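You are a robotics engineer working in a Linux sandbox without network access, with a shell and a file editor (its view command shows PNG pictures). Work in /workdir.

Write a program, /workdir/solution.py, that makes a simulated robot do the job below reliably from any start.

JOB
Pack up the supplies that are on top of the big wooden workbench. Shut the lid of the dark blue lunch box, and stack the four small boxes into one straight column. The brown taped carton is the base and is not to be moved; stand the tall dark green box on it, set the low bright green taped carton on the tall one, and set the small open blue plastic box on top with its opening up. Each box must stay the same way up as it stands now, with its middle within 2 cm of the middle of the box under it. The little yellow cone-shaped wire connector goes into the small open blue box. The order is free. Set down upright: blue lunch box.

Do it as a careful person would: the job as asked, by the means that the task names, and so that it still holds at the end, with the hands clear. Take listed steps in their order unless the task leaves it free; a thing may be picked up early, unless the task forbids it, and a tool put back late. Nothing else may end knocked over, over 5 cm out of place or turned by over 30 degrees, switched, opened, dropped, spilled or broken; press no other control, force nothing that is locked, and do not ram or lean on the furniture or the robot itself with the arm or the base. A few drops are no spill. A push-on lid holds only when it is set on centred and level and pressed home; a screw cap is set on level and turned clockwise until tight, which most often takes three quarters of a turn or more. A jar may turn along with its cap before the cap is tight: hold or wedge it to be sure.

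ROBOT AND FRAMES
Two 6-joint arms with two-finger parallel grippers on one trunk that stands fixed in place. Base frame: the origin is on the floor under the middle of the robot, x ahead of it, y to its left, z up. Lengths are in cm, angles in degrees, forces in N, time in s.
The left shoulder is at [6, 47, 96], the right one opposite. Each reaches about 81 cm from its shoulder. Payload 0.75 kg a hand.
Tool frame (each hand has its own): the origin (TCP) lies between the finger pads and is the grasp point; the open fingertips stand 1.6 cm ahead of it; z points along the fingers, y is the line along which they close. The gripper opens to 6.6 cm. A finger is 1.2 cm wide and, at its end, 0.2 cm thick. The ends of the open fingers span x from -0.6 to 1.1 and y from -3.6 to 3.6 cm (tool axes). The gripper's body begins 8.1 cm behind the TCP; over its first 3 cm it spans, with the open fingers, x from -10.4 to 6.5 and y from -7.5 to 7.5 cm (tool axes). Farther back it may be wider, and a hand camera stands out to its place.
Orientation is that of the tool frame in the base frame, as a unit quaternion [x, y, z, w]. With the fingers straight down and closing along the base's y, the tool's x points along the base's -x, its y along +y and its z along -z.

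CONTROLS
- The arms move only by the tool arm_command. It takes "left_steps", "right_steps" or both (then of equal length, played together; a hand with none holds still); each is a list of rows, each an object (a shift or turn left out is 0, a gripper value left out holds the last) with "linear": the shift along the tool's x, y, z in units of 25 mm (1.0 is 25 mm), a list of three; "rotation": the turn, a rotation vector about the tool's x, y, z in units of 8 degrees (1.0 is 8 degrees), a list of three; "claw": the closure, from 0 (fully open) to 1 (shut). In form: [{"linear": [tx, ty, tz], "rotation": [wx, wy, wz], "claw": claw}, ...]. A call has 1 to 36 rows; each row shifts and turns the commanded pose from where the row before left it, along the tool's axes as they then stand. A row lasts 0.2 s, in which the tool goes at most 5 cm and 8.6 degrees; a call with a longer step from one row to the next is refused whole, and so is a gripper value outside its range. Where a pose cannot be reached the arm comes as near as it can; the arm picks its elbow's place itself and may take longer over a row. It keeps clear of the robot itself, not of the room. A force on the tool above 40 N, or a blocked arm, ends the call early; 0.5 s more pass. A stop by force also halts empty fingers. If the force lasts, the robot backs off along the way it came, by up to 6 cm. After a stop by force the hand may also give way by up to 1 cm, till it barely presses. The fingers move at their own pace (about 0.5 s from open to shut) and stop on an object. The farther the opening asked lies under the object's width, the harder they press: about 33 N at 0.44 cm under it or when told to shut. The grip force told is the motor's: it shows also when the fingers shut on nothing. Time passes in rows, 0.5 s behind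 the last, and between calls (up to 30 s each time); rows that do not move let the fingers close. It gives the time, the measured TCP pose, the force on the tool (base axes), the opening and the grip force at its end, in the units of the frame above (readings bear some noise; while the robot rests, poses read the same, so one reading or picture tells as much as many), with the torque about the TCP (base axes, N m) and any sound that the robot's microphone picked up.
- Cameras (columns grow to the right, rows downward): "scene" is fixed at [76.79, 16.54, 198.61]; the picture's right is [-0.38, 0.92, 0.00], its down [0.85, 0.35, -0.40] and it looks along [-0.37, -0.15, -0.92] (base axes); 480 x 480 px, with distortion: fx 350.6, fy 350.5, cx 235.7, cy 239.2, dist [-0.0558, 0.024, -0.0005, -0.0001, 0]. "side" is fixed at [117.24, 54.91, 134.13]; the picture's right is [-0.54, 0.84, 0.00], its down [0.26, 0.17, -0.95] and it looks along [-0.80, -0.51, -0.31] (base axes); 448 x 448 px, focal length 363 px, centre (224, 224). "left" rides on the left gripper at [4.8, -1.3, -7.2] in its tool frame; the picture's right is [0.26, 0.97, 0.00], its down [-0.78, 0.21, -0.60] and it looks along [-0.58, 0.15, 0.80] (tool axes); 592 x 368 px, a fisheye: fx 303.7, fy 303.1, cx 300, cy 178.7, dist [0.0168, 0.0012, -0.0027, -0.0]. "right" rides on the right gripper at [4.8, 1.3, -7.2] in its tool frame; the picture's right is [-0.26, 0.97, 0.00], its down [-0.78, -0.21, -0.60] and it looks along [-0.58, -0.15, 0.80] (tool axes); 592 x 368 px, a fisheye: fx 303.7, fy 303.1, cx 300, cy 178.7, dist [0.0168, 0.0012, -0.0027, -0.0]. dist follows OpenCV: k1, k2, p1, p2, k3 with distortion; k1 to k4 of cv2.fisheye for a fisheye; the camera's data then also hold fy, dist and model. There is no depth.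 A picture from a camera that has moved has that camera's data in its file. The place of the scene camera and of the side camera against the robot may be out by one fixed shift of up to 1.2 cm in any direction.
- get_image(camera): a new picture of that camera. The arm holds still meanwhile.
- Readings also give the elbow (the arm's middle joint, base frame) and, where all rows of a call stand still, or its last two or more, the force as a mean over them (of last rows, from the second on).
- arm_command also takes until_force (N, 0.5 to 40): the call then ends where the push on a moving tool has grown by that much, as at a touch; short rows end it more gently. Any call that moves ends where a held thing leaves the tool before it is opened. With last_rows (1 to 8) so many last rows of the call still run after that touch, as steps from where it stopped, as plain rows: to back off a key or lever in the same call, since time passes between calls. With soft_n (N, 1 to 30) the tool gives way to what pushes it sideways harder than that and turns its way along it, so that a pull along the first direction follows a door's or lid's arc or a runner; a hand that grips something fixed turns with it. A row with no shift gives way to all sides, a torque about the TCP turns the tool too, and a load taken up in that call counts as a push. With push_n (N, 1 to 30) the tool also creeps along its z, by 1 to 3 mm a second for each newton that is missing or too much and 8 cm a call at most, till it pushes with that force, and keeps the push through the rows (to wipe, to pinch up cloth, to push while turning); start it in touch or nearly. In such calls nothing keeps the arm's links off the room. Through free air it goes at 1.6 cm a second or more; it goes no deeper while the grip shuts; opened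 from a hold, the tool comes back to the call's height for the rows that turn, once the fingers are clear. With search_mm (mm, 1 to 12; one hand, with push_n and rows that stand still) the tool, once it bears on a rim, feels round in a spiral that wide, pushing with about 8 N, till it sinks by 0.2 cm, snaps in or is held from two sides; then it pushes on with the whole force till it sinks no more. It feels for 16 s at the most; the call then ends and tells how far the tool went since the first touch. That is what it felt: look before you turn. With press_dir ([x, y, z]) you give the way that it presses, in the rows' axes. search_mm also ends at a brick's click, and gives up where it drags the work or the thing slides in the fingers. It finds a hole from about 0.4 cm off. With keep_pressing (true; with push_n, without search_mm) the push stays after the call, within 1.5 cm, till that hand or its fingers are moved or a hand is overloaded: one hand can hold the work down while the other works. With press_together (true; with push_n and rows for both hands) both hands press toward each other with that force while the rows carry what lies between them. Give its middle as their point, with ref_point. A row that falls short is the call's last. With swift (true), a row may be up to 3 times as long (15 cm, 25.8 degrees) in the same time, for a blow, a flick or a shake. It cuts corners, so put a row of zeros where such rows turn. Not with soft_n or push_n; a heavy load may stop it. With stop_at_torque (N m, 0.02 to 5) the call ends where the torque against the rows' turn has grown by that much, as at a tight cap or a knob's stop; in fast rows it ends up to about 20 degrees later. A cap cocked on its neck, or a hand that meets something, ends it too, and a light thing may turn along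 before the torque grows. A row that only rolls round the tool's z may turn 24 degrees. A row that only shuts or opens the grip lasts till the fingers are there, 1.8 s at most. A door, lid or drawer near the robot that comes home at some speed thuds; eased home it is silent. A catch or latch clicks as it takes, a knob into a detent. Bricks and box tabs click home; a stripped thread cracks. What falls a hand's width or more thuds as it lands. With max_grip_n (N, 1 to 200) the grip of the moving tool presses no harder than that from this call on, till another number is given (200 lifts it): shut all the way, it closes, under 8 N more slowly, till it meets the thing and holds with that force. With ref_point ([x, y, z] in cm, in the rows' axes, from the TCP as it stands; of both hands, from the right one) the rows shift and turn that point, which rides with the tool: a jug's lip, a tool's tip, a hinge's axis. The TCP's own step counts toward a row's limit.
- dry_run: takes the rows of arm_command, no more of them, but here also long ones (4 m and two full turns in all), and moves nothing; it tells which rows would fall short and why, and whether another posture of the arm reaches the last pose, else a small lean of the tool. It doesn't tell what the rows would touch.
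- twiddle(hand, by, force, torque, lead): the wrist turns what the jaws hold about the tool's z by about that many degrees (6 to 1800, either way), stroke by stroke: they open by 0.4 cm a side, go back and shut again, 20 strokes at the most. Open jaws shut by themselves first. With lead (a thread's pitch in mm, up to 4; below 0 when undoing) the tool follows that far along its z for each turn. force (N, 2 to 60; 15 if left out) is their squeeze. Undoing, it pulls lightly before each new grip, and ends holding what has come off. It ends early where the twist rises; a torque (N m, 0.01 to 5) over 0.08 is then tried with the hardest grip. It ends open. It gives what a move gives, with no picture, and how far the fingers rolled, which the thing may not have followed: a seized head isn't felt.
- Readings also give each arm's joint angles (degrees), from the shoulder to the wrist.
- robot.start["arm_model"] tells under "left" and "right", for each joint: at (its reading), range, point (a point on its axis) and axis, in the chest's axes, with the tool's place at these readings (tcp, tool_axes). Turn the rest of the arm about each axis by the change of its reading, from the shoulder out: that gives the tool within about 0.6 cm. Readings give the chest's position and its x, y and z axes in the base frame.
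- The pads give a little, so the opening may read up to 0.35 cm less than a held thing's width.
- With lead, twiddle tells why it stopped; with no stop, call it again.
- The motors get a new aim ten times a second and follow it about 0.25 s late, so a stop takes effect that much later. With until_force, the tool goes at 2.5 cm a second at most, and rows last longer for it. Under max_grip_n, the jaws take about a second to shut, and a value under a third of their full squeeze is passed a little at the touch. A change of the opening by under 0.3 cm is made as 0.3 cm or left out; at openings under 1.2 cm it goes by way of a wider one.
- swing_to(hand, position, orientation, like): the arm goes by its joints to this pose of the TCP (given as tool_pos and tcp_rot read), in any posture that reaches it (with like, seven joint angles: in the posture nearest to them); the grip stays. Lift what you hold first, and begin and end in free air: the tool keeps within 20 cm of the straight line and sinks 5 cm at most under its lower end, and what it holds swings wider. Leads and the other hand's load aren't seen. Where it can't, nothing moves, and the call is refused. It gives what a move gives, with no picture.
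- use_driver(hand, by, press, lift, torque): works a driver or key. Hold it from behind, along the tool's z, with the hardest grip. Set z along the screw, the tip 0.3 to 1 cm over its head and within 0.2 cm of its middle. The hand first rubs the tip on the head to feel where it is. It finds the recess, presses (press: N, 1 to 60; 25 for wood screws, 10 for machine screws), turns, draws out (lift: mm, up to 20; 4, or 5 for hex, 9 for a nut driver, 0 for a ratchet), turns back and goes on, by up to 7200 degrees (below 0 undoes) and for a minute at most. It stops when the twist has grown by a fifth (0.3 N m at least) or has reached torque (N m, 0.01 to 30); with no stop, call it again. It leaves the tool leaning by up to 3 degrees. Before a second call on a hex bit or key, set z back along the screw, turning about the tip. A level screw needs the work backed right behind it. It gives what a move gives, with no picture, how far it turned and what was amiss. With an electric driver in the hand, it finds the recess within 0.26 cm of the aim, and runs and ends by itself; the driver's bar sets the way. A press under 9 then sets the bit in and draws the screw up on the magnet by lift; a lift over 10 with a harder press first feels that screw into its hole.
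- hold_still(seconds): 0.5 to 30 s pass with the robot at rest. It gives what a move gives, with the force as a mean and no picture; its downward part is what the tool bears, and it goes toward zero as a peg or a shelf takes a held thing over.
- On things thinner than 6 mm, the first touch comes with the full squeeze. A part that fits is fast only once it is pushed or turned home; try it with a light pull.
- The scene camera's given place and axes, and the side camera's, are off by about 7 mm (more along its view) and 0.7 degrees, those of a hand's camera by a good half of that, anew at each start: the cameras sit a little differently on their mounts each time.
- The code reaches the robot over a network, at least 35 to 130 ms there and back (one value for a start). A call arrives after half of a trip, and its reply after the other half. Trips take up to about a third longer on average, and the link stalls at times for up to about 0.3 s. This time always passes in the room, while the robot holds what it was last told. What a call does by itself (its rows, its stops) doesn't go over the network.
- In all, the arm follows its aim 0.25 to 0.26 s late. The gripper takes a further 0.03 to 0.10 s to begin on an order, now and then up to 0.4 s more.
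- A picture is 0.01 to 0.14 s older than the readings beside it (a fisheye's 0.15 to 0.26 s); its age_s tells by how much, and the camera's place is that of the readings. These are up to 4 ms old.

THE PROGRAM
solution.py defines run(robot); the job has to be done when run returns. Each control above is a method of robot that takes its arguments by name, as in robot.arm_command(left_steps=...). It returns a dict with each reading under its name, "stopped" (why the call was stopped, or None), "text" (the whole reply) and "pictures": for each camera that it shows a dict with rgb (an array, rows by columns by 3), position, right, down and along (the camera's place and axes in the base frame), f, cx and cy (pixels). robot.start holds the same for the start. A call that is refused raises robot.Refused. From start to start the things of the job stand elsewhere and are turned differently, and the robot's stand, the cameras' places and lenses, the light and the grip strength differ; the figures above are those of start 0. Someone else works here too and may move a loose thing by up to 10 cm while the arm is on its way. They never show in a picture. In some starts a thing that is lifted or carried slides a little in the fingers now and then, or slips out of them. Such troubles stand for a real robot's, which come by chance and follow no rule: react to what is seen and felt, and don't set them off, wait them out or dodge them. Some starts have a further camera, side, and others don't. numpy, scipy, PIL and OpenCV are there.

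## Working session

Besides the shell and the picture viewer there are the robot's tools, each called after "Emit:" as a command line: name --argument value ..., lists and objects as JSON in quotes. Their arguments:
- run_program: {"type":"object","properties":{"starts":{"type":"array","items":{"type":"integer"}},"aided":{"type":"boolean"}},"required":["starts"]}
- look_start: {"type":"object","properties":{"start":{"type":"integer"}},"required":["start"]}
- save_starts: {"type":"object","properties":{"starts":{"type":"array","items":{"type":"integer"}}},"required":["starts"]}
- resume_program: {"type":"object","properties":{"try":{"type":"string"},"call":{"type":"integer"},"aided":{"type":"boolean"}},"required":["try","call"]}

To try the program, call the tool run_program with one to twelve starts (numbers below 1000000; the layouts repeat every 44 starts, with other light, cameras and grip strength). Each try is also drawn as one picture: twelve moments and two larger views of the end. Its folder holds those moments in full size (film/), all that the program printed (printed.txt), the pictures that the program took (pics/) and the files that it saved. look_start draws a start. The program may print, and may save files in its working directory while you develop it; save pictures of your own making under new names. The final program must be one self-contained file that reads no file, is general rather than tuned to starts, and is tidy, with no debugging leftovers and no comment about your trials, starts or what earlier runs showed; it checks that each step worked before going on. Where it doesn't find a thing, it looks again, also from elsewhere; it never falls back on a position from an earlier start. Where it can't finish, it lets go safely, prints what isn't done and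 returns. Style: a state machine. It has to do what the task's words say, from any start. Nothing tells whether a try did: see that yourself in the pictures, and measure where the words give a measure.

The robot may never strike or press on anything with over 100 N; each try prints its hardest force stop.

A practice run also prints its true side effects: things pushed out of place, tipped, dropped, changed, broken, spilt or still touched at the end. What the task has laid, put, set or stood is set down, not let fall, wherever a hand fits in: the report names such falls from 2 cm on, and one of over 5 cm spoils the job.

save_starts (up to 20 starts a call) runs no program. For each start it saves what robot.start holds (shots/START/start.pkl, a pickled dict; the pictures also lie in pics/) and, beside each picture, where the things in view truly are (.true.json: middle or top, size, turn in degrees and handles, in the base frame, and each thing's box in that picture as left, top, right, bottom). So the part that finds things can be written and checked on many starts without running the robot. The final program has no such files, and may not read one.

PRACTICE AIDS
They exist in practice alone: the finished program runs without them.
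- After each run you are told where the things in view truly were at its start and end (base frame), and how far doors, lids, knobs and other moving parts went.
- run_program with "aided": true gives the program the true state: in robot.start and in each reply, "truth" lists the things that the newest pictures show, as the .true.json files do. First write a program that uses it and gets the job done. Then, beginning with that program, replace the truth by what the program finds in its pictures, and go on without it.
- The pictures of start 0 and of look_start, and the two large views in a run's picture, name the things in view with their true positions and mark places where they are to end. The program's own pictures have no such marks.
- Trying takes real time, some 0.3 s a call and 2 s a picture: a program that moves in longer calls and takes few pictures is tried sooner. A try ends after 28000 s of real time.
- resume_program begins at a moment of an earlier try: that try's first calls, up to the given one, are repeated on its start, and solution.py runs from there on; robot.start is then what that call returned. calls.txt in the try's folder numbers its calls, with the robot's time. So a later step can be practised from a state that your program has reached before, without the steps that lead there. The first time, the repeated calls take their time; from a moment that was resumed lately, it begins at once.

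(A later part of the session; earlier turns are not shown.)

```bash
cd /workdir/dev; cat parts/50_world.py parts/55_eyes.py
```

```text
# ------------------------------------------------------------------------------------ things

@dataclass(eq=False)
class Thing:
    name: str
    shape: Shape
    paints: list
    squeeze: float = 0.0
    weight: float = 0.0
    pose: np.ndarray = None

    @property
    def size(self):
        return self.shape.size

    @property
    def middle(self):
        return self.pose[:3, 3]

    def fills(self, opening):
        """Whether fingers that stop at this opening have the thing between them."""
        return self.size[1] - 0.9 < opening < max(self.size[1] + 0.45, 2.6)

    def stood_under(self, pose, level=BENCH):
        """Its pose when it stands upright on a level under this pose."""
        return pose_of(np.r_[pose[:2, 3], level + self.size[2] / 2], turn(2, heading(pose[:3, 0])))

    def corners(self, pose=None):
        return carry(self.pose if pose is None else pose, grid(*np.outer(self.size, [-0.5, 0.5])))

    def balls(self):
        """Points all over its surface, in its own frame."""
        points = grid(*[np.linspace(-length, length, int(length / 2.4) + 2) / 2 for length in self.size])
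        points = points[(np.abs(points) > self.size / 2 - 0.01).any(-1)]
        return np.c_[points, np.zeros(len(points))]


class World:
    """The arms, and the things of the job where they are believed to be."""

    def __init__(self, robot):
        self.arms = [Arm(robot, side) for side in ("left", "right")]
        self.base = Thing("brown carton", taped_carton((11, 7, 6), Paint.BROWN, Paint.BROWN_SIDE, 2.42, 2.75),
                          [Paint.BROWN, Paint.TAPE])
        self.tall_box = Thing("tall dark green box", plain_box((8.5, 6, 15), Paint.GLOSSY_DARK, 0.2),
                              [Paint.DARK], 25, 0.35)
        self.low_box = Thing("bright green carton",
                             taped_carton((9, 5, 4), Paint.GREEN, Paint.GREEN_SIDE, 2.45, 1.83), [Paint.GREEN], 20, 0.15)
        self.open_box = Thing("open blue box", plain_box((9.5, 5.7, 7), Paint.GLOSSY_BLUE, 0.25, 0.27),
                              [Paint.BLUE], 15, 0.05)
        self.connector = Thing("wire connector", winged_cone(), [Paint.YELLOW], 10)
        self.lunch_box = Thing("lunch box", lunch_box(105), [Paint.NAVY])
        self.boxes = [self.base, self.tall_box, self.low_box, self.open_box]
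        self.front = np.inf
        self.lid_angle = 105
        self.latched = self.stowed = False
        self.whim = 0.0  # random cost that makes a choice come out differently after it has failed

    def other(self, arm):
        return self.arms[arm is self.arms[0]]

    def under(self, box):
        return self.boxes[self.boxes.index(box) - 1]

    def offset(self, box):
        """How far a box is from where it belongs on the one under it."""
        support = self.under(box)
        return box.middle - support.middle - Z * (support.size[2] + box.size[2]) / 2

    @property
    def pile(self):
        """The base and the boxes that are somewhere above it."""
        return [self.base] + [box for box in self.boxes[1:] if box in self.placed()
                              and box.middle[2] > BENCH + box.size[2] / 2 + 2]

    @property
    def column(self):
        """The boxes that stand well on one another, from the base up.

        One that is yet to be built on is held to a closer limit, as it is still easy to set right.
        """
        def stands_well(box):
            limit = 1.15 if box is self.pile[-1] and box is not self.open_box else 1.65
            return box in self.pile and self.base.pose is not None and norm(self.offset(box)) < limit

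        return [self.base, *itertools.takewhile(stands_well, self.boxes[1:])]

    def set_lid(self, angle):
        self.lid_angle, self.lunch_box.shape = angle, lunch_box(angle)

    def standing(self):
        """The things that are neither in a hand nor put away."""
        things = [self.lunch_box] + self.boxes + [self.connector] * (not self.stowed)
        return [thing for thing in things if all(arm.load is not thing for arm in self.arms)]

    def placed(self):
        return [thing for thing in self.standing() if thing.pose is not None]

    def blocks(self, *without):
        things = [thing for thing in self.placed() if thing not in without]
        blocks = [(thing.pose, thing.size) for thing in things]
        if self.lunch_box in things:
            blocks.append((self.lunch_box.pose @ lid_pose(self.lid_angle) @ pose_of(Z * LID_THICKNESS / 2),
                           np.r_[LUNCH_BOX_SIZE[:2] + [1, 0], LID_THICKNESS]))
        return blocks

    def obstacles(self, *without):
        """The blocks, and one more for whatever lies on the bench behind the things of the job."""
        return self.blocks(*without) + [(pose_of((CLUTTER_X + 20, 0, BENCH)), np.array([40, 200, 14]))]


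def sound(fit):
    """Whether a fit can be trusted. Blur takes the more colour from a thing the smaller it shows."""
    fill = fit.fill * (1 + 4 / np.sqrt(fit.area + 10))
    return fit.shown > 0.15 and fill > 0.52 and fit.outline > 0.45 and fill * fit.outline > 0.32


def quality(fit):
    return fit.fill * fit.outline


class Eyes:
    """Takes the pictures and keeps the world in step with them."""

    STANDING_DOUBTS = [0.7, 0.7, 0.15, 0.5, 0.5, 4], [1.8, 1.8, 0.3, 1, 1, 12]
    HELD_DOUBTS = [0.8, 0.8, 0.8, 3, 3, 3], [1.8, 0.9, 2.2, 3, 14, 3]  # it slides only along the pads

    def __init__(self, robot, world):
        self.robot, self.world = robot, world
        self.calibrated = set()

    def picture(self, camera):
        return View(self.robot.get_image(camera=camera)["pictures"][camera], camera)

    def arms_in(self, view):
        """What the arms hide in a view: their balls, grown to close the gaps between them."""
        arms = [arm for arm in self.world.arms if arm.side != view.camera]
        return np.concatenate([arm.balls_at(arm.joints) for arm in arms]) + [0, 0, 0, 1.0]

    def hand_view(self, arm):
        """A picture by the hand's camera, with the fingers masked."""
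        view = self.picture(arm.side)
        if arm not in self.calibrated and arm.load is None:
            self.calibrate(arm, view)
        view.pose = arm.pose @ arm.mount
        pixels = view.pixels(carry(inverse(arm.mount), finger_edges(arm.opening, 6))).astype(np.int32)
        for step, side in itertools.product(range(5), range(2)):
            cv2.fillConvexPoly(view.open, cv2.convexHull(np.vstack(pixels[step:step + 2, :, side])), 0)
        view.open = cv2.erode(view.open, np.ones((11, 11)))
        return view

    def calibrate(self, arm, view):
        """Find how the hand's camera sits on its mount from where it shows the fingertips."""
        view.pose = arm.mount
        for attempt in range(10):
            fit = Fit(view, fingertips(arm.opening), np.eye(4), np.zeros(6),
                      np.diag([0.35, 0.35, 0.35, 0.3, 0.3, 0.3]), arm.mount[:3, 3])
            fit.state = RANDOM.normal(size=6) * min(attempt, 1)
            if fit.polish((14, 10, 6, 4, 3, 3)).outline > 0.9:
                arm.mount = fit.camera
                self.calibrated.add(arm)
                return

    @staticmethod
    def blobs(view, thing, count=3):
        """The places on the bench where a patch of the thing's colour and size shows best."""
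        places = grid(*[np.arange(*ends, 0.5) for ends in WORK_AREA], [BENCH + thing.size[2] * 0.7])
        points = carry(inverse(view.pose), places)
        width = thing.size[:2].mean()
        blur = width * view.focal[0] / np.percentile(norm(points), 25) / 4
        match = view.matches[thing.paints].max(0) * view.open
        peaks = cv2.GaussianBlur(match, (0, 0), blur) - cv2.GaussianBlur(match, (0, 0), 2.5 * blur)
        scores = view.sample(peaks, view.pixels(points).reshape(-1, 4, 2)).ravel()
        while count and scores.max() > 0.08:
            best = places[scores.argmax()]
            yield np.r_[best[:2], BENCH + thing.size[2] / 2]
            scores[norm(places - best) < 0.7 * width + 1] = 0
            count -= 1

    def find(self, view, thing, balls):
        """Search the whole bench for a thing; the fit, or None."""
        spread, fits = 0.12 * thing.size[:2].mean() + 0.2, []
        for place in self.blobs(view, thing):
            fits += [Fit(view, thing.shape, pose_of(place, turn(2, yaw)), [spread, spread, 0, 0, 0, 20],
                         blocks=self.world.blocks(thing), balls=balls).sketch() for yaw in (0, 60, -60)]
            fits = [fit for fit in fits if sound(fit) and fit.shown > 0.4 and fit.outline > 0.5]
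            if any(quality(fit) > 0.6 for fit in fits):
                break
        return max(fits, key=quality, default=None)

    def locate(self, view, thing, balls, insist):
        """Look for a thing where it is believed to be, then elsewhere; whether it is accounted for.

        A thing whose place is hidden counts as there, unless we insist on seeing it.
        """
        for doubt in () if thing.pose is None else (0.7, 2.0):
            fit = Fit(view, thing.shape, thing.pose, [doubt, doubt, 0, 0, 0, 7 * doubt],
                      blocks=self.world.blocks(thing), balls=balls).judge()
            if fit.shown < 0.5 and not insist:
                return True
            fit = fit.sketch()
            if sound(fit):
                if doubt * norm(fit.state) > 1.1:
                    thing.pose = fit.pose
                return True
        fit = self.find(view, thing, balls)
        if fit:
            thing.pose = fit.pose
        return fit is not None

    def read_lid(self, view, balls):
        """Tell from the lunch box's outline how far its lid stands open."""
        box, scores = self.world.lunch_box, {}
        for angle in (0, 80, 105):
            fit = Fit(view, lunch_box(angle), box.pose, [1, 1, 0, 0, 0, 5],
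                      blocks=self.world.blocks(box), balls=balls).sketch()
            scores[angle] = quality(fit) * fit.fill ** 2 * fit.area
        self.world.set_lid(max(scores, key=scores.get))

    def survey(self, view, things, insist=False):
        """Bring the places of these things up to date; those that are missing."""
        world, balls = self.world, self.arms_in(view)
        if world.lunch_box in things and world.lunch_box.pose is not None and not world.latched:
            self.read_lid(view, balls)
        things = sorted(things, key=lambda thing: 0 if thing.pose is None else -thing.middle[2])
        missing = [thing for thing in things
                   if thing not in world.pile[:-1] and not self.locate(view, thing, balls, insist)]
        corners = [thing.corners() for thing in things if thing not in missing]
        world.front = min([world.front] + [points[:, 0].min() - 0.5 for points in corners])
        return missing

    def spilt(self, view):
        """Whether the connector, let go in the open box, shows beside it rather than in it."""
        box, connector = self.world.open_box, self.world.connector
        mouth = grid(*[cells(length - 1, 0.2) for length in box.size[:2]], [box.size[2] / 2])
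        pixels = view.pixels(carry(inverse(view.pose) @ box.pose, mouth))
        red, green, blue = view.sample(view.rgb, pixels[None])[0].T
        if ((blue < 0.85 * green - 2) & (red < 90)).sum() > 3:
            return False
        fit = self.find(view, connector, self.arms_in(view))
        if fit is None or norm(fit.pose[:3, 3] - box.middle) > 20:
            return False
        connector.pose = fit.pose
        return True

    def sight(self, arm, thing):
        """Fit a thing in the hand camera's picture and learn from it where the hand truly is."""
        view, camera_doubt = self.hand_view(arm), arm.camera_doubt()
        blocks = self.world.blocks(thing) + [(hand.pose @ hand.grip, hand.load.size)
                                             for hand in self.world.arms if hand.load]

        def fit_of(shape, turn_doubt=1):
            return Fit(view, shape, thing.pose, [0.1, 0.1, 0, 0, 0, turn_doubt], camera_doubt,
                       arm.pose[:3, 3], blocks, self.arms_in(view)).solve()

        fit = fit_of(thing.shape)
        if thing is self.world.connector and fit.outline < 0.75:
            lying = {yaw: fit_of(winged_cone(yaw), 15) for yaw in range(0, 360, 45)}
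            yaw = max(lying, key=lambda yaw: lying[yaw].merit())
            yaw += heading((inverse(thing.pose) @ lying[yaw].pose)[:3, 0])
            fit = max(fit, fit_of(winged_cone()), fit_of(winged_cone(yaw)), key=Fit.merit)
        if not sound(fit) or norm(fit.state) > 5.5:
            return False
        thing.pose, thing.shape = fit.pose, fit.shape
        arm.correct(fit.camera @ inverse(arm.mount), camera_doubt @ fit.covariance[-6:, -6:] @ camera_doubt.T)
        return True

    def measure(self, view, box, guess):
        """A box's pose by a hand's camera whose place is known, or None.

        The wider doubt is used only where it explains the picture clearly better.
        """
        doubt, wider_doubt = self.STANDING_DOUBTS if box in self.world.standing() else self.HELD_DOUBTS

        def fit_with(doubt):
            return Fit(view, box.shape, guess, doubt, blocks=self.world.blocks(box),
                       balls=self.arms_in(view)).solve()

        fit = fit_with(doubt)
        if not sound(fit) or fit.outline < 0.88:
            wider = fit_with(wider_doubt)
            if not sound(fit) or wider.merit() > fit.merit() + 0.12:
                fit = wider
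        return fit.pose if sound(fit) else None

    def gauge(self, arm, box, believed):
        """Where a box is, by one picture of this hand's camera and by what was believed.

        The picture tells little about distance, so that is mostly kept unless the box has moved.
        """
        view = self.hand_view(arm)
        seen = self.measure(view, box, believed)
        if seen is None:
            raise Trouble(f"the {box.name} does not show where it should be")
        ray = believed[:3, 3] - view.pose[:3, 3]
        along = np.outer(ray, ray) / (ray @ ray)
        miss = between(believed, seen)
        if norm(miss[:3] - along @ miss[:3]) < 1.5 and norm(miss[:3]) < 2.5 and norm(miss[3:]) < 8:
            miss = np.r_[miss[:3] - 0.65 * along @ miss[:3], 0.35 * miss[3:] + 0.65 * along @ miss[3:]]
        return twist(miss, believed[:3, 3]) @ believed
```

```bash
cd /workdir/dev; cat parts/60_plan.py parts/65_route.py
```

```text
# ---------------------------------------------------------------------------------- planning

def gaps(balls, blocks):
    """The least distance of each set of balls from the blocks."""
    gap = np.full(balls.shape[:-2], 50.0)
    for pose, size in blocks:
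        out = np.abs((balls[..., :3] - pose[:3, 3]) @ pose[:3, :3]) - size / 2
        distances = norm(np.maximum(out, 0)) + np.minimum(out.max(-1), 0) - balls[..., 3]
        gap = np.minimum(gap, distances.min(-1))
    return gap


def heights(balls):
    return (balls[..., 2] - balls[..., 3]).min(-1) - BENCH


def strain(joints):
    """The cost of postures that are stretched, folded or near the wrist's dead point."""
    elbow, wrist = joints[..., 2], np.abs(joints[..., 4])
    cost = (4 * ramp(elbow, 60, 28) ** 2 + 3 * ramp(elbow, 135, 165) ** 2
            + 0.5 * ramp(wrist, 14, 4) + 0.5 * ramp(wrist, 70, 120))
    return np.where(allowed(joints), cost, np.inf)


def posture_costs(arm, poses, blocks, opening=WIDE_OPEN, room=2.5, least=0.25):
    """The cost of putting the tool at each of these poses: `room` around it is ample."""
    joints = arm.joints_at(poses)
    costs = strain(joints)
    reached = np.isfinite(costs)
    balls = arm.balls_at(joints[reached], opening)
    gap = np.minimum(gaps(balls, blocks), heights(balls) + np.minimum(1.5 * heights(balls), 1.2))
    costs[reached] += np.where(gap > least, 4 * ramp(gap, room, least) ** 2, np.inf)
    return costs


def pitched(yaw, pitch):
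    """The tool's axes when it points along yaw, dipped by pitch, with its camera underneath."""
    return turn(2, yaw) @ turn(1, 90 + np.asarray(pitch))


def backed(poses, distance):
    return poses @ pose_of(-np.multiply.outer(distance, Z))


@dataclass
class Grasps:
    """Ways to grip a thing: the tool's poses in the thing's frame, how far back along its fingers
    the hand is clear of the thing, and their costs."""
    poses: np.ndarray
    gates: np.ndarray
    costs: np.ndarray
    opening: float

    def __getitem__(self, index):
        return Grasps(self.poses[index], self.gates[index], self.costs[index], self.opening)

    def access(self, arm, places, blocks):
        """Per place of the thing and per grasp, the cost of going in, lifting and backing out."""
        tools = places[..., None, :, :] @ self.poses
        costs = np.array([posture_costs(arm, poses, blocks, self.opening) for poses in
                          (tools, shifted(tools, 2 * Z), backed(tools, self.gates / 2),
                           backed(tools, self.gates + 1))])
        return costs.max(0) + 0.3 * costs.mean(0)


def box_grasps(box, off_centre_cost):
    """Grips across the box's width near its top, from its near end or from above."""
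    length, _, height = box.size
    depths = (2.5, 4) if height > 10 else (1.5, 2.8) if height > 5 else (1.1, 1.7)
    pitch, back, depth = grid(np.r_[12:40:4, 40:91:10], np.linspace(-1, 1, 7) * (length / 2 - 0.9), depths).T
    poses = pose_of(np.c_[-back, 0 * back, height / 2 - depth], pitched(0, pitch))
    slope = np.radians(pitch)
    gates = 1.8 + np.minimum((length / 2 - back + 1.8) / (np.cos(slope) + 1e-6), (depth + 1.8) / np.sin(slope))
    costs = off_centre_cost * (back / 3) ** 2 + 0.2 * (depth == depths[0]) + 0.5 * (back < 0)
    body = carry_balls(poses, hand_balls(WIDE_OPEN)[24:])
    clear = ((back >= 0) | (pitch >= 50)) & (gaps(body, [(np.eye(4), box.size)]) > 1)
    clear &= heights(body) + BENCH + height / 2 > 0.15
    return Grasps(poses, gates, costs, WIDE_OPEN)[clear]


def connector_grasps():
    """Grips from any side, with the fingertips just above the bench."""
    yaw, pitch = grid(np.arange(0, 360, 15), np.arange(40, 91, 10)).T
    poses = pose_of(axes=pitched(yaw, pitch))
    poses = shifted(poses, -poses[:, :3, :3] @ (FINGERTIP - 0.7 * Z) - 0.1 * Z)
    costs = 0.6 * np.sin(np.radians(yaw)) ** 2 + 0.01 * np.abs(pitch - 70)
    return Grasps(poses, np.full(len(yaw), 5.0), costs, 4.0)


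def drop_poses(box, away):
    """Tool poses, in the open box's frame, with the fingertips in it; and their costs.

    The hand leans from the heading `away` in that frame, or from the nearer end of the box.
    """
    end = away - wrap(away, 180)
    way, tilt, roll, along, depth = grid(np.linspace(end, away, 3), np.arange(0, 46, 7.5), [-90, 0, 90],
                                         np.arange(-1, 3.1, 1), np.arange(2.5, 5.6, 0.5)).T
    axes = pitched(way, 90 - tilt) @ turn(2, roll + way - end)
    tips = np.outer(along, turn(2, end) @ X) + np.outer(box.size[2] / 2 - depth, Z)
    poses = pose_of(tips - axes @ FINGERTIP, axes)
    points = carry(poses, finger_edges(RELEASE_OPENING, 26)[:, :2].reshape(-1, 3))
    room = np.maximum((box.size[:2] / 2 - 0.27 - np.abs(points[..., :2])).min(-1),
                      points[..., 2] - box.size[2] / 2).min(-1)
    costs = 1.5 * ramp(room, 0.9, 0.3) + 3 * np.maximum(4.8 - depth, 0)
    return Grasps(poses, depth + 1.8, costs, RELEASE_OPENING)[room > 0.3]


def pulling_touches(box, side):
    """Two ways to draw a box towards one of its long sides with one finger's pad: hooked behind
    the other side, or laid on the top. With each comes how far to aim below it."""
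    _, width, height = box.size / 2
    for opening, offsets, depth, press, pitches, rolls in (
            (WIDE_OPEN, [-width - 0.6, -width - 1.1], 1.2, 0.0, np.arange(40, 66, 5), np.arange(0, 41, 10)),
            (3.6, [width - 1.0], -0.3, 2.8, [30], [75])):
        yaw, pitch, roll, back, offset = grid(np.arange(0, 71, 7.5), pitches, rolls, [0, 1.5, 2.5, 3.4], offsets).T
        axes = pitched(-side * yaw, pitch) @ turn(2, -side * roll)
        tips = np.c_[-back, side * offset, np.full_like(back, height - depth)]
        poses = pose_of(tips - axes @ (FINGERTIP - side * Y * opening / 2), axes)
        points = np.pad(finger_edges(opening, 26).reshape(-1, 3), ((0, 0), (0, 1)))
        room = gaps(carry_balls(poses, np.r_[points, hand_balls(opening)]), [(np.eye(4), box.size)])
        gates = 1.8 + (depth + 1.8) / np.sin(np.radians(pitch))
        costs = ramp(room, 0.6, 0.2) + press * (1 + 0.1 * back)
        yield Grasps(poses, gates, costs, opening)[room > 0.15], press


def lid_arc(world, arm):
    """The poses in which the shut fingers push the lid over from behind, and their cost."""
    box = world.lunch_box
    angles = np.r_[105, np.arange(105, 19, -5), 5]
    tips = carry(box.pose @ lid_pose(angles), np.array([[3.2, 0, LID_THICKNESS]]))[:, 0]
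    tips[0] -= 3.5 * box.pose[:3, 0]
    tips[-2, :2] = tips[-1, :2]
    facing = heading(box.pose[:3, 0])
    radial = wrap(heading(box.middle - arm.shoulder) - facing)
    yaw, first, last = grid([0, np.clip(radial, -20, 20)], [25, 35, 45], [55, 65, 75]).T[..., None]
    axes = pitched(facing + yaw, last + (first - last) * ramp(angles, 20, 105))
    poses = pose_of(tips - axes @ FINGERTIP, axes)
    costs = posture_costs(arm, poses, world.obstacles(box), 0).max(-1)
    costs += (np.abs(first - 35) + np.abs(last - 75))[:, 0] / 50
    return poses[costs.argmin()], costs.min()


@dataclass
class Transfer:
    """One arm takes a thing from where it stands, with one grasp, to the column or the bench.

    With `press` the thing is not gripped but pulled along the bench.
    """
    cost: float
    arm: Arm
    thing: Thing
    start: np.ndarray
    grasp: Grasps
    place: np.ndarray = None
    support: Thing = None
    press: float = None
    joints_at_grip: np.ndarray = None


def cheapest(options):
    return min(options, key=lambda option: option.cost)


class Planner:
    """Chooses the next transfer. A layout maps things to poses, which may be still to come."""

    DETOUR = 2.5
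    USUAL_FETCH = 4.5
    TIGHT = 9.0
    HOPELESS = 20.0
    PULL_LENGTH = 6.5

    def __init__(self, world, unstacking=False):
        self.world = world
        self.fixed = world.obstacles(*world.boxes, world.connector)
        self.layout = {thing: thing.pose for thing in world.placed() if thing is not world.lunch_box}
        self.pending = [box for box in world.boxes if box not in world.column or unstacking and box is world.pile[-1]]
        self.grasps = {box: box_grasps(box, 0.4 if box is world.open_box else 1.2) for box in self.pending}
        for grasps in self.grasps.values():
            grasps.costs += RANDOM.uniform(0, world.whim, len(grasps.costs))

    def blocks(self, layout, *without):
        return self.fixed + [(pose, thing.size) for thing, pose in layout.items() if thing not in without]

    def ahead(self, layout, box):
        """The layout when it is this box's turn to go on to the column."""
        layout = dict(layout)
        for earlier in self.pending[:self.pending.index(box)]:
            support = self.world.under(earlier)
            layout[earlier] = shifted(layout[support], Z * (support.size[2] + earlier.size[2]) / 2)
        return layout

    def take(self, arm, box, layout):
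        """The box's pose with either end towards the hand, and the cost of each grasp on each."""
        ends = layout[box] @ pose_of(axes=turn(2, [0, 180]))
        return ends, self.grasps[box].access(arm, ends, self.blocks(layout, box)) + self.grasps[box].costs

    def put(self, arm, box):
        """The box's poses on the column in every heading, and the cost of each grasp at each."""
        layout, support = self.ahead(self.layout, box), self.world.under(box)
        yaws = np.arange(0, 360, 7.5)
        places = shifted(layout[support] @ pose_of(axes=turn(2, yaws)), Z * (support.size[2] + box.size[2]) / 2)
        costs = self.grasps[box].access(arm, places, self.blocks(layout, box))
        return places, costs + 0.5 * np.abs(np.sin(np.radians(yaws)))[:, None]

    def stack(self, arm, box):
        (ends, take), (places, put) = self.take(arm, box, self.layout), self.put(arm, box)
        costs = take.min(0) + put.min(0)
        best = costs.argmin()
        return Transfer(costs[best], arm, box, ends[take[:, best].argmin()], self.grasps[box][best],
                        places[put[:, best].argmin()], self.world.under(box))

    def drop(self, arm, layout):
        """How the arm best reaches into the open box, and the cost."""
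        box = self.world.open_box
        drops = drop_poses(box, heading(layout[box][:3, 3] - arm.shoulder) - heading(layout[box][:3, 0]))
        costs = drops.costs + 0.5 * drops.access(arm, layout[box], self.blocks(layout, box, self.world.connector))
        return drops[costs.argmin()], costs.min()

    def fetch(self, layout):
        connector, grasps, options = self.world.connector, connector_grasps(), []
        for arm in self.world.arms:
            costs = grasps.access(arm, layout[connector], self.blocks(layout, connector)) + grasps.costs
            if np.isfinite(costs.min()):
                costs += self.drop(arm, layout)[1]
            options.append(Transfer(costs.min(), arm, connector, layout[connector], grasps[costs.argmin()]))
        return cheapest(options)

    def fetches(self, layout):
        """The connector's transfer before each of the boxes that are still to be stacked."""
        return [self.fetch(self.ahead(layout, box)) for box in self.pending]

    def grip_cost(self, box, layout):
        """How hard a box will be to grip when its turn comes."""
        later = self.ahead(layout, box)
        return min(self.HOPELESS, *[self.take(arm, box, later)[1].min() for arm in self.world.arms])

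    def pull(self, layout):
        """The best way to draw the low box, which the base can hem in, out sideways."""
        box = self.world.low_box
        blocks, best = self.blocks(layout, box), Transfer(np.inf, None, box, None, None)
        for slant, end, side in itertools.product((0, -45, 45), layout[box] @ pose_of(axes=turn(2, [0, 180])), (-1, 1)):
            if slant and best.cost < self.TIGHT:
                break
            way = shifted(end, np.outer([0, 0.5, 1], side * self.PULL_LENGTH * turn(2, slant) @ end[:3, 1]))
            gap = gaps(carry_balls(way, box.balls()), blocks)
            if gap[1:].min() < min(gap[0], 1.5) - 0.5 or box.corners(way[-1])[:, 0].min() < self.world.front:
                continue
            after = self.grip_cost(box, {**layout, box: way[-1]})
            for arm, (touches, press) in itertools.product(self.world.arms, pulling_touches(box, side)):
                costs = touches.access(arm, way, blocks).max(0) + touches.costs + 0.1 * after
                costs += RANDOM.uniform(0, self.world.whim, len(costs))
                if costs.min() < best.cost:
                    best = Transfer(costs.min(), arm, box, end, touches[costs.argmin()], way[-1], press=press)
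        return best

    def hindrances(self, layout):
        """How hard each thing will be to get at when its turn comes."""
        world, costs = self.world, {box: self.grip_cost(box, layout) for box in self.pending}
        if costs.get(world.low_box, 0) > self.TIGHT:
            costs[world.low_box] = min(costs[world.low_box], self.TIGHT + 0.5 * self.pull(layout).cost)
        if world.connector in layout:
            costs[world.connector] = np.clip(cheapest(self.fetches(layout)).cost - self.USUAL_FETCH, 0, self.HOPELESS)
        return costs

    def free_spots(self, box):
        """Poses on the bench among the things of the job, in every heading, and their costs."""
        front = self.world.front
        x, y, yaw = grid(np.arange(front + 3, CLUTTER_X - 8, 2.5), np.arange(-45, 46, 3.0),
                         np.arange(0, 360, 15.0)).T
        spots = pose_of(np.c_[x, y, np.full_like(x, BENCH + box.size[2] / 2)], turn(2, yaw)).reshape(-1, 24, 4, 4)
        foot = carry_balls(spots, box.balls()[box.balls()[:, 2] < 0.01 - box.size[2] / 2] + [0, 0, 1, 0])
        gap = gaps(foot, self.blocks(self.layout, box))
        return spots, np.where((foot[..., 0].min(-1) > front) & (gap > 2), 2 * ramp(gap, 5, 2), np.inf)

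    def by_spot(self, arm, box, spots, blocks, costs):
        """For each spot, the best of the grasps with these costs elsewhere, and its whole cost."""
        chosen = np.argsort(costs)[:24]
        chosen = chosen[costs[chosen] <= costs.min() + 2]
        table = np.full(spots.shape[:2] + (len(chosen),), np.inf)
        if np.isfinite(costs.min()):
            facing = np.abs(wrap(heading(spots[..., :3, 0]) - heading(spots[..., :3, 3] - arm.shoulder))) < 110
            table[facing] = self.grasps[box][chosen].access(arm, spots[facing], blocks) + costs[chosen]
        return chosen[table.argmin(-1)], table.min(-1)

    def set_aside(self, box, limit=np.inf):
        """The best transfer of a box to a spot on the bench from which it can go on, or None.

        Its cost takes in the way on to the column and what the other things are hindered by then.
        """
        spots, costs = self.free_spots(box)
        spots[np.isinf(costs)] = np.nan
        later = self.blocks(self.ahead(self.layout, box), box)
        onward = np.min([self.by_spot(arm, box, spots, later, self.put(arm, box)[1].min(0)
                                      + self.grasps[box].costs)[1] for arm in self.world.arms], axis=0)
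        costs += np.minimum(onward, np.roll(onward, 12, 1)) + self.DETOUR
        transfer = None
        for arm in self.world.arms:
            ends, take = self.take(arm, box, self.layout)
            grasps, totals = self.by_spot(arm, box, spots, self.blocks(self.layout, box), take.min(0))
            totals += costs
            for _ in range(10):
                best = np.unravel_index(totals.argmin(), totals.shape)
                if totals[best] >= limit:
                    break
                hindrances = self.hindrances({**self.layout, box: spots[best]})
                cost = totals[best] + sum(hindrances.values()) - hindrances[box]
                if cost < limit:
                    limit, end = cost, ends[take[:, grasps[best]].argmin()]
                    transfer = Transfer(cost, arm, box, end, self.grasps[box][grasps[best]], spots[best])
                totals[norm(spots[..., :2, 3] - spots[best][:2, 3]) < 7] = np.inf
        return transfer

    def hems_in(self, top, box):
        """Whether a box that cannot be got at could be if the top box were off the column."""
        layout = {thing: pose for thing, pose in self.layout.items() if thing is not top}
        return any(np.isfinite(self.take(arm, box, layout)[1].min()) for arm in self.world.arms)

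    def clear_top(self):
        top = self.world.pile[-1]
        transfer = Planner(self.world, unstacking=True).set_aside(top)
        if transfer is None:
            raise Trouble(f"no arm can take the {top.name} off the column")
        return transfer

    def next_transfer(self):
        """The connector or the next box, unless it pays to move some box on the bench first."""
        arms, first, top = self.world.arms, self.pending[0], self.world.pile[-1]
        if top in self.pending[1:]:
            return self.clear_top()
        fetches = self.fetches(self.layout) if self.world.connector in self.layout else []
        fetch_now = fetches and fetches[0].cost < cheapest(fetches).cost + 0.5
        if fetch_now and fetches[0].cost < self.USUAL_FETCH + self.DETOUR:
            return fetches[0]
        direct = cheapest(self.stack(arm, first) for arm in arms)
        hindrances = self.hindrances(self.layout)
        transfer, gain = fetches[0] if fetch_now else direct, 0
        for box in self.pending:
            least = min((self.put(arm, box)[1] + self.grasps[box].costs).min() for arm in arms)
            own = min(direct.cost, 2 * self.HOPELESS) if box is first else least + hindrances[box]
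            cost = own + sum(hindrances.values()) - hindrances[box]
            detour = self.set_aside(box, cost - gain) if cost - gain > least + self.DETOUR else None
            if detour:
                transfer, gain = detour, cost - detour.cost
        if not gain and self.TIGHT < hindrances.get(self.world.low_box, 0) < self.grip_cost(self.world.low_box, self.layout):
            return self.pull(self.layout)
        if np.isfinite(transfer.cost):
            return transfer
        if top is self.world.base or not self.hems_in(top, first):
            raise Trouble(f"no arm can take the {first.name} to the column")
        return self.clear_top()


def levelled(arm, path):
    """The path with its wrist joints bent so that the load stays upright between the ends."""
    def tilts(joints):
        return (arm.pose_at(joints) @ arm.grip)[..., :2, 2]

    wanted = np.linspace(tilts(path[0]), tilts(path[-1]), len(path))
    path = path.copy()
    for _ in range(4):
        misses = wanted - tilts(path)
        slopes = (tilts(path[:, None] + 0.01 * np.eye(6)[3:]) - tilts(path)[:, None]) / 0.01
        square = np.swapaxes(slopes, 1, 2) @ slopes + 2e-5 * np.eye(2)
        path[:, 3:] += np.clip((slopes @ np.linalg.solve(square, misses[..., None]))[..., 0], -15, 15)
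    upright = norm(wanted - tilts(path)).max() < 0.15 and np.abs(np.diff(path, axis=0)).max() < 9
    return path if upright else None


class Router:
    """Finds a path of joints for one arm, clear of the things, the bench and the other arm."""

    def __init__(self, world, arm, room):
        self.arm, self.room = arm, room
        self.blocks = world.obstacles() + world.other(arm).blocks()
        self.load = None if arm.load is None else carry_balls(arm.grip, arm.load.balls())
        self.upright = arm.load in world.boxes

    def clearances(self, joints):
        balls = self.arm.balls_at(joints)
        if self.load is not None:
            balls = np.concatenate([balls, carry_balls(self.arm.pose_at(joints), self.load)], -2)
        return np.minimum(gaps(balls, self.blocks), heights(balls))

    def through(self, *stops):
        """The path through these joints, or None if it comes too near something."""
        path = [stops[0][None]]
        for start, end in zip(stops[:-1], stops[1:]):
            path.append(np.linspace(start, end, int(np.abs(end - start).max() / 2) + 2)[1:])
        path = np.concatenate(path)
        path = levelled(self.arm, path) if self.upright else path
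        if path is None or not allowed(path[len(path) // 8 + 1:]).all():
            return None
        gone = np.r_[0, np.cumsum(norm(np.diff(self.arm.pose_at(path)[:, :3, 3], axis=0)))]
        clearances = self.clearances(path)
        needed = np.minimum(clearances[0] + 0.12 * gone, clearances[-1] + 0.12 * (gone[-1] - gone)) - 0.3
        return path if (clearances > np.minimum(needed, self.room)).all() else None

    def stops_near(self, joints):
        """Postures a little above and behind one, the nearest first."""
        pose = self.arm.pose_at(joints)
        inward = (self.arm.shoulder - pose[:3, 3]) * [1, 1, 0]
        moves = [up * Z + back * way for up in (0, 5, 11, 19, 28) for back in (0, 6, 14, 24)
                 for way in (-pose[:3, 2], inward / norm(inward)) if up or back]
        stops = nearest_wrist(self.arm.joints_at(shifted(pose, np.array(sorted(moves, key=norm)))), joints)
        stops = stops[allowed(stops) & (stops[:, 2] > min(joints[2], 42))]
        return [stop for stop in stops if self.clearances(stop) > self.room]

    def route(self, goal):
        start = self.arm.joints
        path = self.through(start, goal)
        if path is not None:
            return path
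        firsts = [stop for stop in self.stops_near(start) if self.through(start, stop) is not None]
        lasts = [stop for stop in self.stops_near(goal) if self.through(stop, goal) is not None]
        ways = [[stop] for stop in firsts + lasts] + list(itertools.product(firsts, lasts))
        ways.sort(key=lambda way: norm(np.diff([start, *way, goal], axis=0)[:, :3]).sum())
        ways = ways[:60] + ways[60::max(len(ways) // 120, 1)]
        if not self.upright:
            ways += [[first, self.arm.home, last] for first in firsts[::4] for last in lasts[::4]]
        for way in ways:
            path = self.through(start, *way, goal)
            if path is not None:
                return path
        return None


def nearest_wrist(joints, like):
    """Of the wrist's two postures, the one nearer to `like` that leaves room to move."""
    other = flipped(joints)
    nearer = (norm(other - like) < norm(joints - like)) & (np.abs(other[..., [3, 5]]).max(-1) < 130)
    return np.where((nearer & allowed(other))[..., None], other, joints)


def viewpoints(world, arm, sights, distance, elevation, room, facing=None):
    """Poses from which the hand's camera sees the things at the given poses, the best first.

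    `distance`, `elevation` and the heading `facing` are what is liked, not what must be.
    """
    points = np.concatenate([thing.corners(pose) * 0.8 + pose[:3, 3] * 0.2 for thing, pose in sights])
    target = (points.min(0) + points.max(0)) / 2
    radial = heading(target - arm.shoulder)
    yaw, slope, far, above = grid(radial + np.arange(-48, 49, 12), np.arange(-5, 76, 8),
                                  distance * np.array([0.8, 1, 1.2, 1.5, 1.9]), [0, 8, 18]).T
    spread = np.degrees(np.arctan(np.ptp(points[:, 2]) * 0.62 / far))
    angle = np.radians(np.maximum(spread + 9, 15) + above)
    axes = pitched(yaw, slope + np.degrees(angle))
    ray = np.c_[-np.sin(angle), -0.13 * np.sign(arm.mount[1, 3]) * np.sin(angle), np.cos(angle)]
    poses = pose_of(target - (axes @ (arm.mount[:3, 3] + ray * far[:, None])[..., None])[..., 0], axes)
    other = world.other(arm)
    costs = posture_costs(arm, poses, world.obstacles() + other.blocks() + [
        (pose, thing.size) for thing, pose in sights], room=room * 1.5, least=room)
    costs += 3 * np.abs(np.log(far / distance)) + np.abs(slope - elevation) / 25 + above / 40
    costs += np.abs(wrap(yaw - (radial if facing is None else facing))) / 60
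    costs += RANDOM.uniform(0, world.whim, len(costs))
    best = np.argsort(costs)[:150]
    best = best[np.isfinite(costs[best])]
    blocks, balls = world.blocks(*[thing for thing, _ in sights]), other.balls_at(other.joints)
    hidden = [hidden_behind((poses[index] @ arm.mount)[:3, 3], points, blocks, balls).mean() for index in best]
    return poses[best[np.argsort(costs[best] + 6 * np.array(hidden))]]
```

```bash
cd /workdir/dev; cat parts/70_skills.py
```

```text
# ------------------------------------------------------------------------------------ skills

class Skills:
    """The single acts that the job is made of. Each checks itself and raises Trouble if it fails."""

    def __init__(self, world, eyes):
        self.world, self.eyes = world, eyes

    def travel(self, arm, goals, room=3.5):
        """Go to the first of these postures that a clear path leads to."""
        def first_path():
            for router in (Router(self.world, arm, room * share) for share in (1, 0.5)):
                for path in (router.route(goal) for goal in goals if allowed(goal)):
                    if path is not None:
                        return path
            raise Trouble(f"no clear way for the {arm.side} arm")

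        arm.persist(first_path, 3.0 if arm.load else 4.0)

    def go(self, arm, poses, room=3.5):
        joints = arm.joints_at(np.reshape(poses, (-1, 4, 4)))
        self.travel(arm, [*nearest_wrist(joints, arm.joints), *joints[:1]], room)

    def park(self, arm):
        if np.abs(arm.joints - arm.home).max() > 3:
            self.travel(arm, [arm.home])
        arm.extra_lag[:] = 0

    def withdraw(self, arm):
        """Take an empty hand out from between the things, back along its fingers, and park it."""
        if gaps(arm.balls_at(arm.joints), self.world.blocks()) < 2.5:
            with contextlib.suppress(Trouble):
                arm.slide(shifted(backed(arm.pose, 6), Z), within=3)
        self.park(arm)

    def other_views(self):
        """Pictures of the bench by every camera, from one place after another."""
        for camera in ("scene", "side"):
            if camera in self.eyes.robot.start["pictures"]:
                yield self.eyes.picture(camera)
        for inward, arm in itertools.product((40, 0, 70), self.world.arms):
            way = turn(2, -inward * arm.outward) @ X
            with contextlib.suppress(Trouble):
                arm.set_opening(WIDE_OPEN)
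                self.go(arm, pose_of(arm.shoulder + 36 * way + 26 * Z, pitched(heading(way), 75)), 7)
                view = self.eyes.hand_view(arm)
                self.park(arm)
                yield view

    def look_at(self, arm, thing, poses, room):
        """Sight a thing from the best of these viewpoints, and from elsewhere if that fails."""
        for _ in range(2):
            self.go(arm, poses[:4], room + 0.5)
            if self.eyes.sight(arm, thing):
                return
            poses = poses[norm(poses[:, :3, 3] - arm.pose[:3, 3]) > 6]
        raise Trouble(f"the {thing.name} is not where it was")

    def inspect(self, arm, thing, distance=24, elevation=35, room=3.0, facing=None):
        self.look_at(arm, thing, viewpoints(self.world, arm, [(thing, thing.pose)], distance, elevation, room,
                                            facing), room)

    def shut_lid(self):
        """Push the lid over, then press on it harder and harder until its catch clicks."""
        world, box = self.world, self.world.lunch_box
        arm = min(world.arms, key=lambda arm: lid_arc(world, arm)[1])
        poses, cost = lid_arc(world, arm)
        if np.isinf(cost):
            raise Trouble("no arm can reach the lid")
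        poses = poses if world.lid_angle else poses[[-2, -2, -1]]
        before, clicks = box.middle, arm.clicks
        arm.set_opening(0, max_grip_n=10)
        self.go(arm, poses[0])
        if self.eyes.survey(self.eyes.picture("scene"), [box]) or norm(box.middle - before) > 1.5:
            raise Trouble("the lunch box is not where it was")
        arm.follow(arm.line(poses[1:-1]), 1.2, touching=True)
        world.set_lid(0)
        arm.touch_down(shifted(poses[-1], Z), 3.5)
        with contextlib.suppress(Stopped):
            for force in range(4, 38, 3):
                if arm.clicks == clicks:
                    arm.press(force)
        arm.slide(poses[-2], within=1.5)
        world.latched = arm.clicks > clicks
        if not world.latched:
            raise Trouble("the lid's catch did not click")

    def enter(self, arm, thing, grasp, tolerance):
        """Line the fingers up with a thing by the hand's camera, then go in along them."""
        self.go(arm, backed(thing.pose @ grasp.poses, grasp.gates + 1.2))
        for attempt in range(7):
            if not self.eyes.sight(arm, thing):
                raise Trouble(f"the {thing.name} does not show in front of the fingers")
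            gate = backed(thing.pose @ grasp.poses, grasp.gates)
            off = np.abs(inverse(gate) @ arm.pose)[:2, 3]
            if attempt and (off < np.array(tolerance) + 0.02 * attempt).all():
                return arm.slide(thing.pose @ grasp.poses)
            arm.slide(gate, within=min(tolerance))
        raise Trouble(f"the fingers do not line up with the {thing.name}")

    def reach(self, transfer):
        """Bring the open fingers to where a transfer begins."""
        arm, thing, grasp = transfer.arm, transfer.thing, transfer.grasp
        thing.pose = transfer.start
        arm.set_opening(WIDE_OPEN)
        self.inspect(arm, thing, facing=heading((thing.pose @ grasp.poses)[:3, 2]))
        arm.set_opening(grasp.opening)
        self.enter(arm, thing, grasp, (0.35, 0.2 if thing is self.world.connector else 0.1))

    def pull(self, transfer):
        """Draw a box along the bench with one finger."""
        arm, box = transfer.arm, transfer.thing
        self.reach(transfer)
        before, tool = box.middle, shifted(arm.pose, -transfer.press * Z)
        goal = shifted(tool, (transfer.place - transfer.start)[:3, 3])
        with contextlib.suppress(Stopped):
            arm.follow(arm.line([tool, goal]), 0.6, touching=True)
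        arm.slide(shifted(backed(arm.pose, transfer.grasp.gates), Z), within=1.5)
        self.park(arm)
        if self.eyes.survey(self.eyes.picture("scene"), [box]) or norm(box.middle - before) < 1:
            raise Trouble(f"the {box.name} did not follow the finger")

    def pick(self, transfer):
        arm, thing, grasp = transfer.arm, transfer.thing, transfer.grasp
        self.reach(transfer)
        with contextlib.suppress(Stopped):
            arm.set_opening(0, max_grip_n=thing.squeeze)
        if not thing.fills(arm.opening):
            self.let_go(arm, grasp)
            raise Trouble(f"the fingers missed the {thing.name}")
        place = (inverse(thing.pose) @ arm.pose)[:3, 3]
        if thing is not self.world.connector:
            place[1] = 0
        arm.load, arm.grip = thing, inverse(pose_of(place, grasp.poses[:3, :3]))
        transfer.joints_at_grip = arm.joints
        arm.slide(shifted(arm.pose, 2.5 * Z), pace=0.8, within=1)

    def set_down(self, transfer, tool):
        """Lower the load by feel to where it stands when the tool has about this pose."""
        arm, thing = transfer.arm, transfer.thing
        self.go(arm, shifted(tool, 4.5 * Z))
        arm.touch_down(shifted(tool, 3.5 * Z), 7, step=0.7)
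        self.let_go(arm, transfer.grasp)
        thing.pose = thing.stood_under(thing.pose)

    def put_back(self, transfer):
        """Set the load down again where it was taken up."""
        arm = transfer.arm
        with contextlib.suppress(Stopped):
            arm.slide(shifted(arm.pose, 2.5 * Z), within=2)
        self.set_down(transfer, arm.pose_at(transfer.joints_at_grip))
        transfer.thing.pose = transfer.start

    def let_go(self, arm, grasp):
        """Open the fingers, centre them again if they spring aside, and back out along them."""
        held = arm.pose
        if arm.load:
            arm.load.pose = held @ arm.grip
        arm.load = None
        arm.set_opening(max(grasp.opening, arm.opening + 0.6))
        aside = (inverse(held) @ arm.pose)[1, 3]
        centred = arm.pose @ pose_of(-aside * Y)
        if abs(aside) > 0.1:
            arm.slide(backed(centred, 0.7), pace=0.6, within=1.5)
        arm.slide(backed(centred, grasp.gates + 1), within=1.5)

    def stow(self, arm):
        """Take the connector in the hand down into the open box."""
        world, planner = self.world, Planner(self.world)
        drop, cost = planner.drop(arm, planner.layout)
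        if np.isinf(cost):
            raise Trouble("the open box is out of reach")
        self.inspect(arm, world.open_box, elevation=50)
        self.enter(arm, world.open_box, drop, (0.2, 0.3))
        world.stowed = True
        self.let_go(arm, drop)
        self.park(arm)
        if self.eyes.spilt(self.eyes.picture("scene")):
            world.stowed = False
            raise Trouble("the wire connector lies beside the open box")

    def watch(self, watcher, arm, goal):
        """Correct by the other hand's camera how the load sits in the hand; its miss of a goal."""
        load = self.eyes.gauge(watcher, arm.load, arm.pose @ arm.grip)
        grip = inverse(arm.pose) @ load
        if abs(grip[1, 3]) > 2.2 or abs(grip[1, 1]) < np.cos(np.radians(12)):
            raise Trouble(f"the {arm.load.name} does not show square between the fingers")
        arm.grip = grip
        return between(load, goal)

    def hover(self, watcher, arm, goal):
        """Bring the load level to a pose in the air."""
        for attempt in range(5):
            arm.slide(goal @ inverse(arm.grip), pace=0.8, within=0.25)
            miss = self.watch(watcher, arm, goal)
            if norm(miss[:2]) < 0.4 + 0.1 * attempt and norm(miss[3:5]) < 2.5 + 0.5 * attempt:
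                return
        raise Trouble(f"the {arm.load.name} does not come over its place")

    def stack(self, transfer):
        """Set a box on the column while the other hand's camera watches it."""
        world, arm, box, support = self.world, transfer.arm, transfer.thing, transfer.support
        watcher, place = world.other(arm), transfer.place.copy()
        inward = (arm.shoulder - place[:3, 3]) * [1, 1, 0]
        self.go(arm, shifted(place, 4.5 * Z + 4 * inward / norm(inward)) @ inverse(arm.grip))
        watcher.set_opening(WIDE_OPEN)
        sights = [(box, place), (support, support.pose), (box, arm.pose @ arm.grip)]
        self.look_at(watcher, support, viewpoints(world, watcher, sights, 28, 35, 4), 3)
        if norm(self.watch(watcher, arm, arm.pose @ arm.grip)[:3]) > 1.5:
            arm.slide(sights[-1][1] @ inverse(arm.grip), pace=0.8, within=1)
            self.eyes.sight(watcher, support)
        place[:2, 3] = support.middle[:2]
        for tolerance in (0.7, 0.9, 1.2):
            self.hover(watcher, arm, shifted(place, 1.6 * Z))
            arm.touch_down(place @ inverse(arm.grip))
            miss = self.watch(watcher, arm, place)
            if max(norm(miss[:2]), abs(miss[2])) < tolerance:
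                break
            arm.slide(shifted(arm.pose, 1.5 * Z), pace=0.8, within=1)
        else:
            raise Trouble(f"the {box.name} does not settle on its place")
        level = support.middle[2] + support.size[2] / 2
        self.let_go(arm, transfer.grasp)
        box.pose = box.stood_under(box.pose, level)
        box.pose = box.stood_under(self.eyes.gauge(watcher, box, box.pose), level)

    def measure_pile(self):
        """Measure from both sides how each box of the pile stands on the one under it."""
        world, pile = self.world, self.world.pile
        weights, sums = np.zeros((len(pile) - 1, 3, 3)), np.zeros((len(pile) - 1, 3))
        for arm in world.arms:
            with contextlib.suppress(Trouble):
                arm.set_opening(WIDE_OPEN)
                self.look_at(arm, pile[-1], viewpoints(world, arm, [(box, box.pose) for box in pile], 34, 25, 5), 4)
                view = self.eyes.hand_view(arm)
                seen = [self.eyes.measure(view, box, box.pose) for box in pile]
                ray = (pile[-1].middle - view.pose[:3, 3]) * [1, 1, 0]
                weight = np.eye(3) - 0.85 * np.outer(ray, ray) / (ray @ ray)
                for index, (lower, upper) in enumerate(zip(seen, seen[1:])):
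                    if lower is not None and upper is not None:
                        weights[index] += weight
                        sums[index] += weight @ (upper - lower)[:3, 3]
            self.park(arm)
        for index in reversed(range(len(pile) - 1)):
            if not weights[index].any():
                raise Trouble(f"the {pile[index + 1].name} does not show on the {pile[index].name}")
            middle = pile[index + 1].middle - np.linalg.solve(weights[index], sums[index])
            pile[index].pose = shifted(pile[index].pose, (middle - pile[index].middle) * [1, 1, 0])
```

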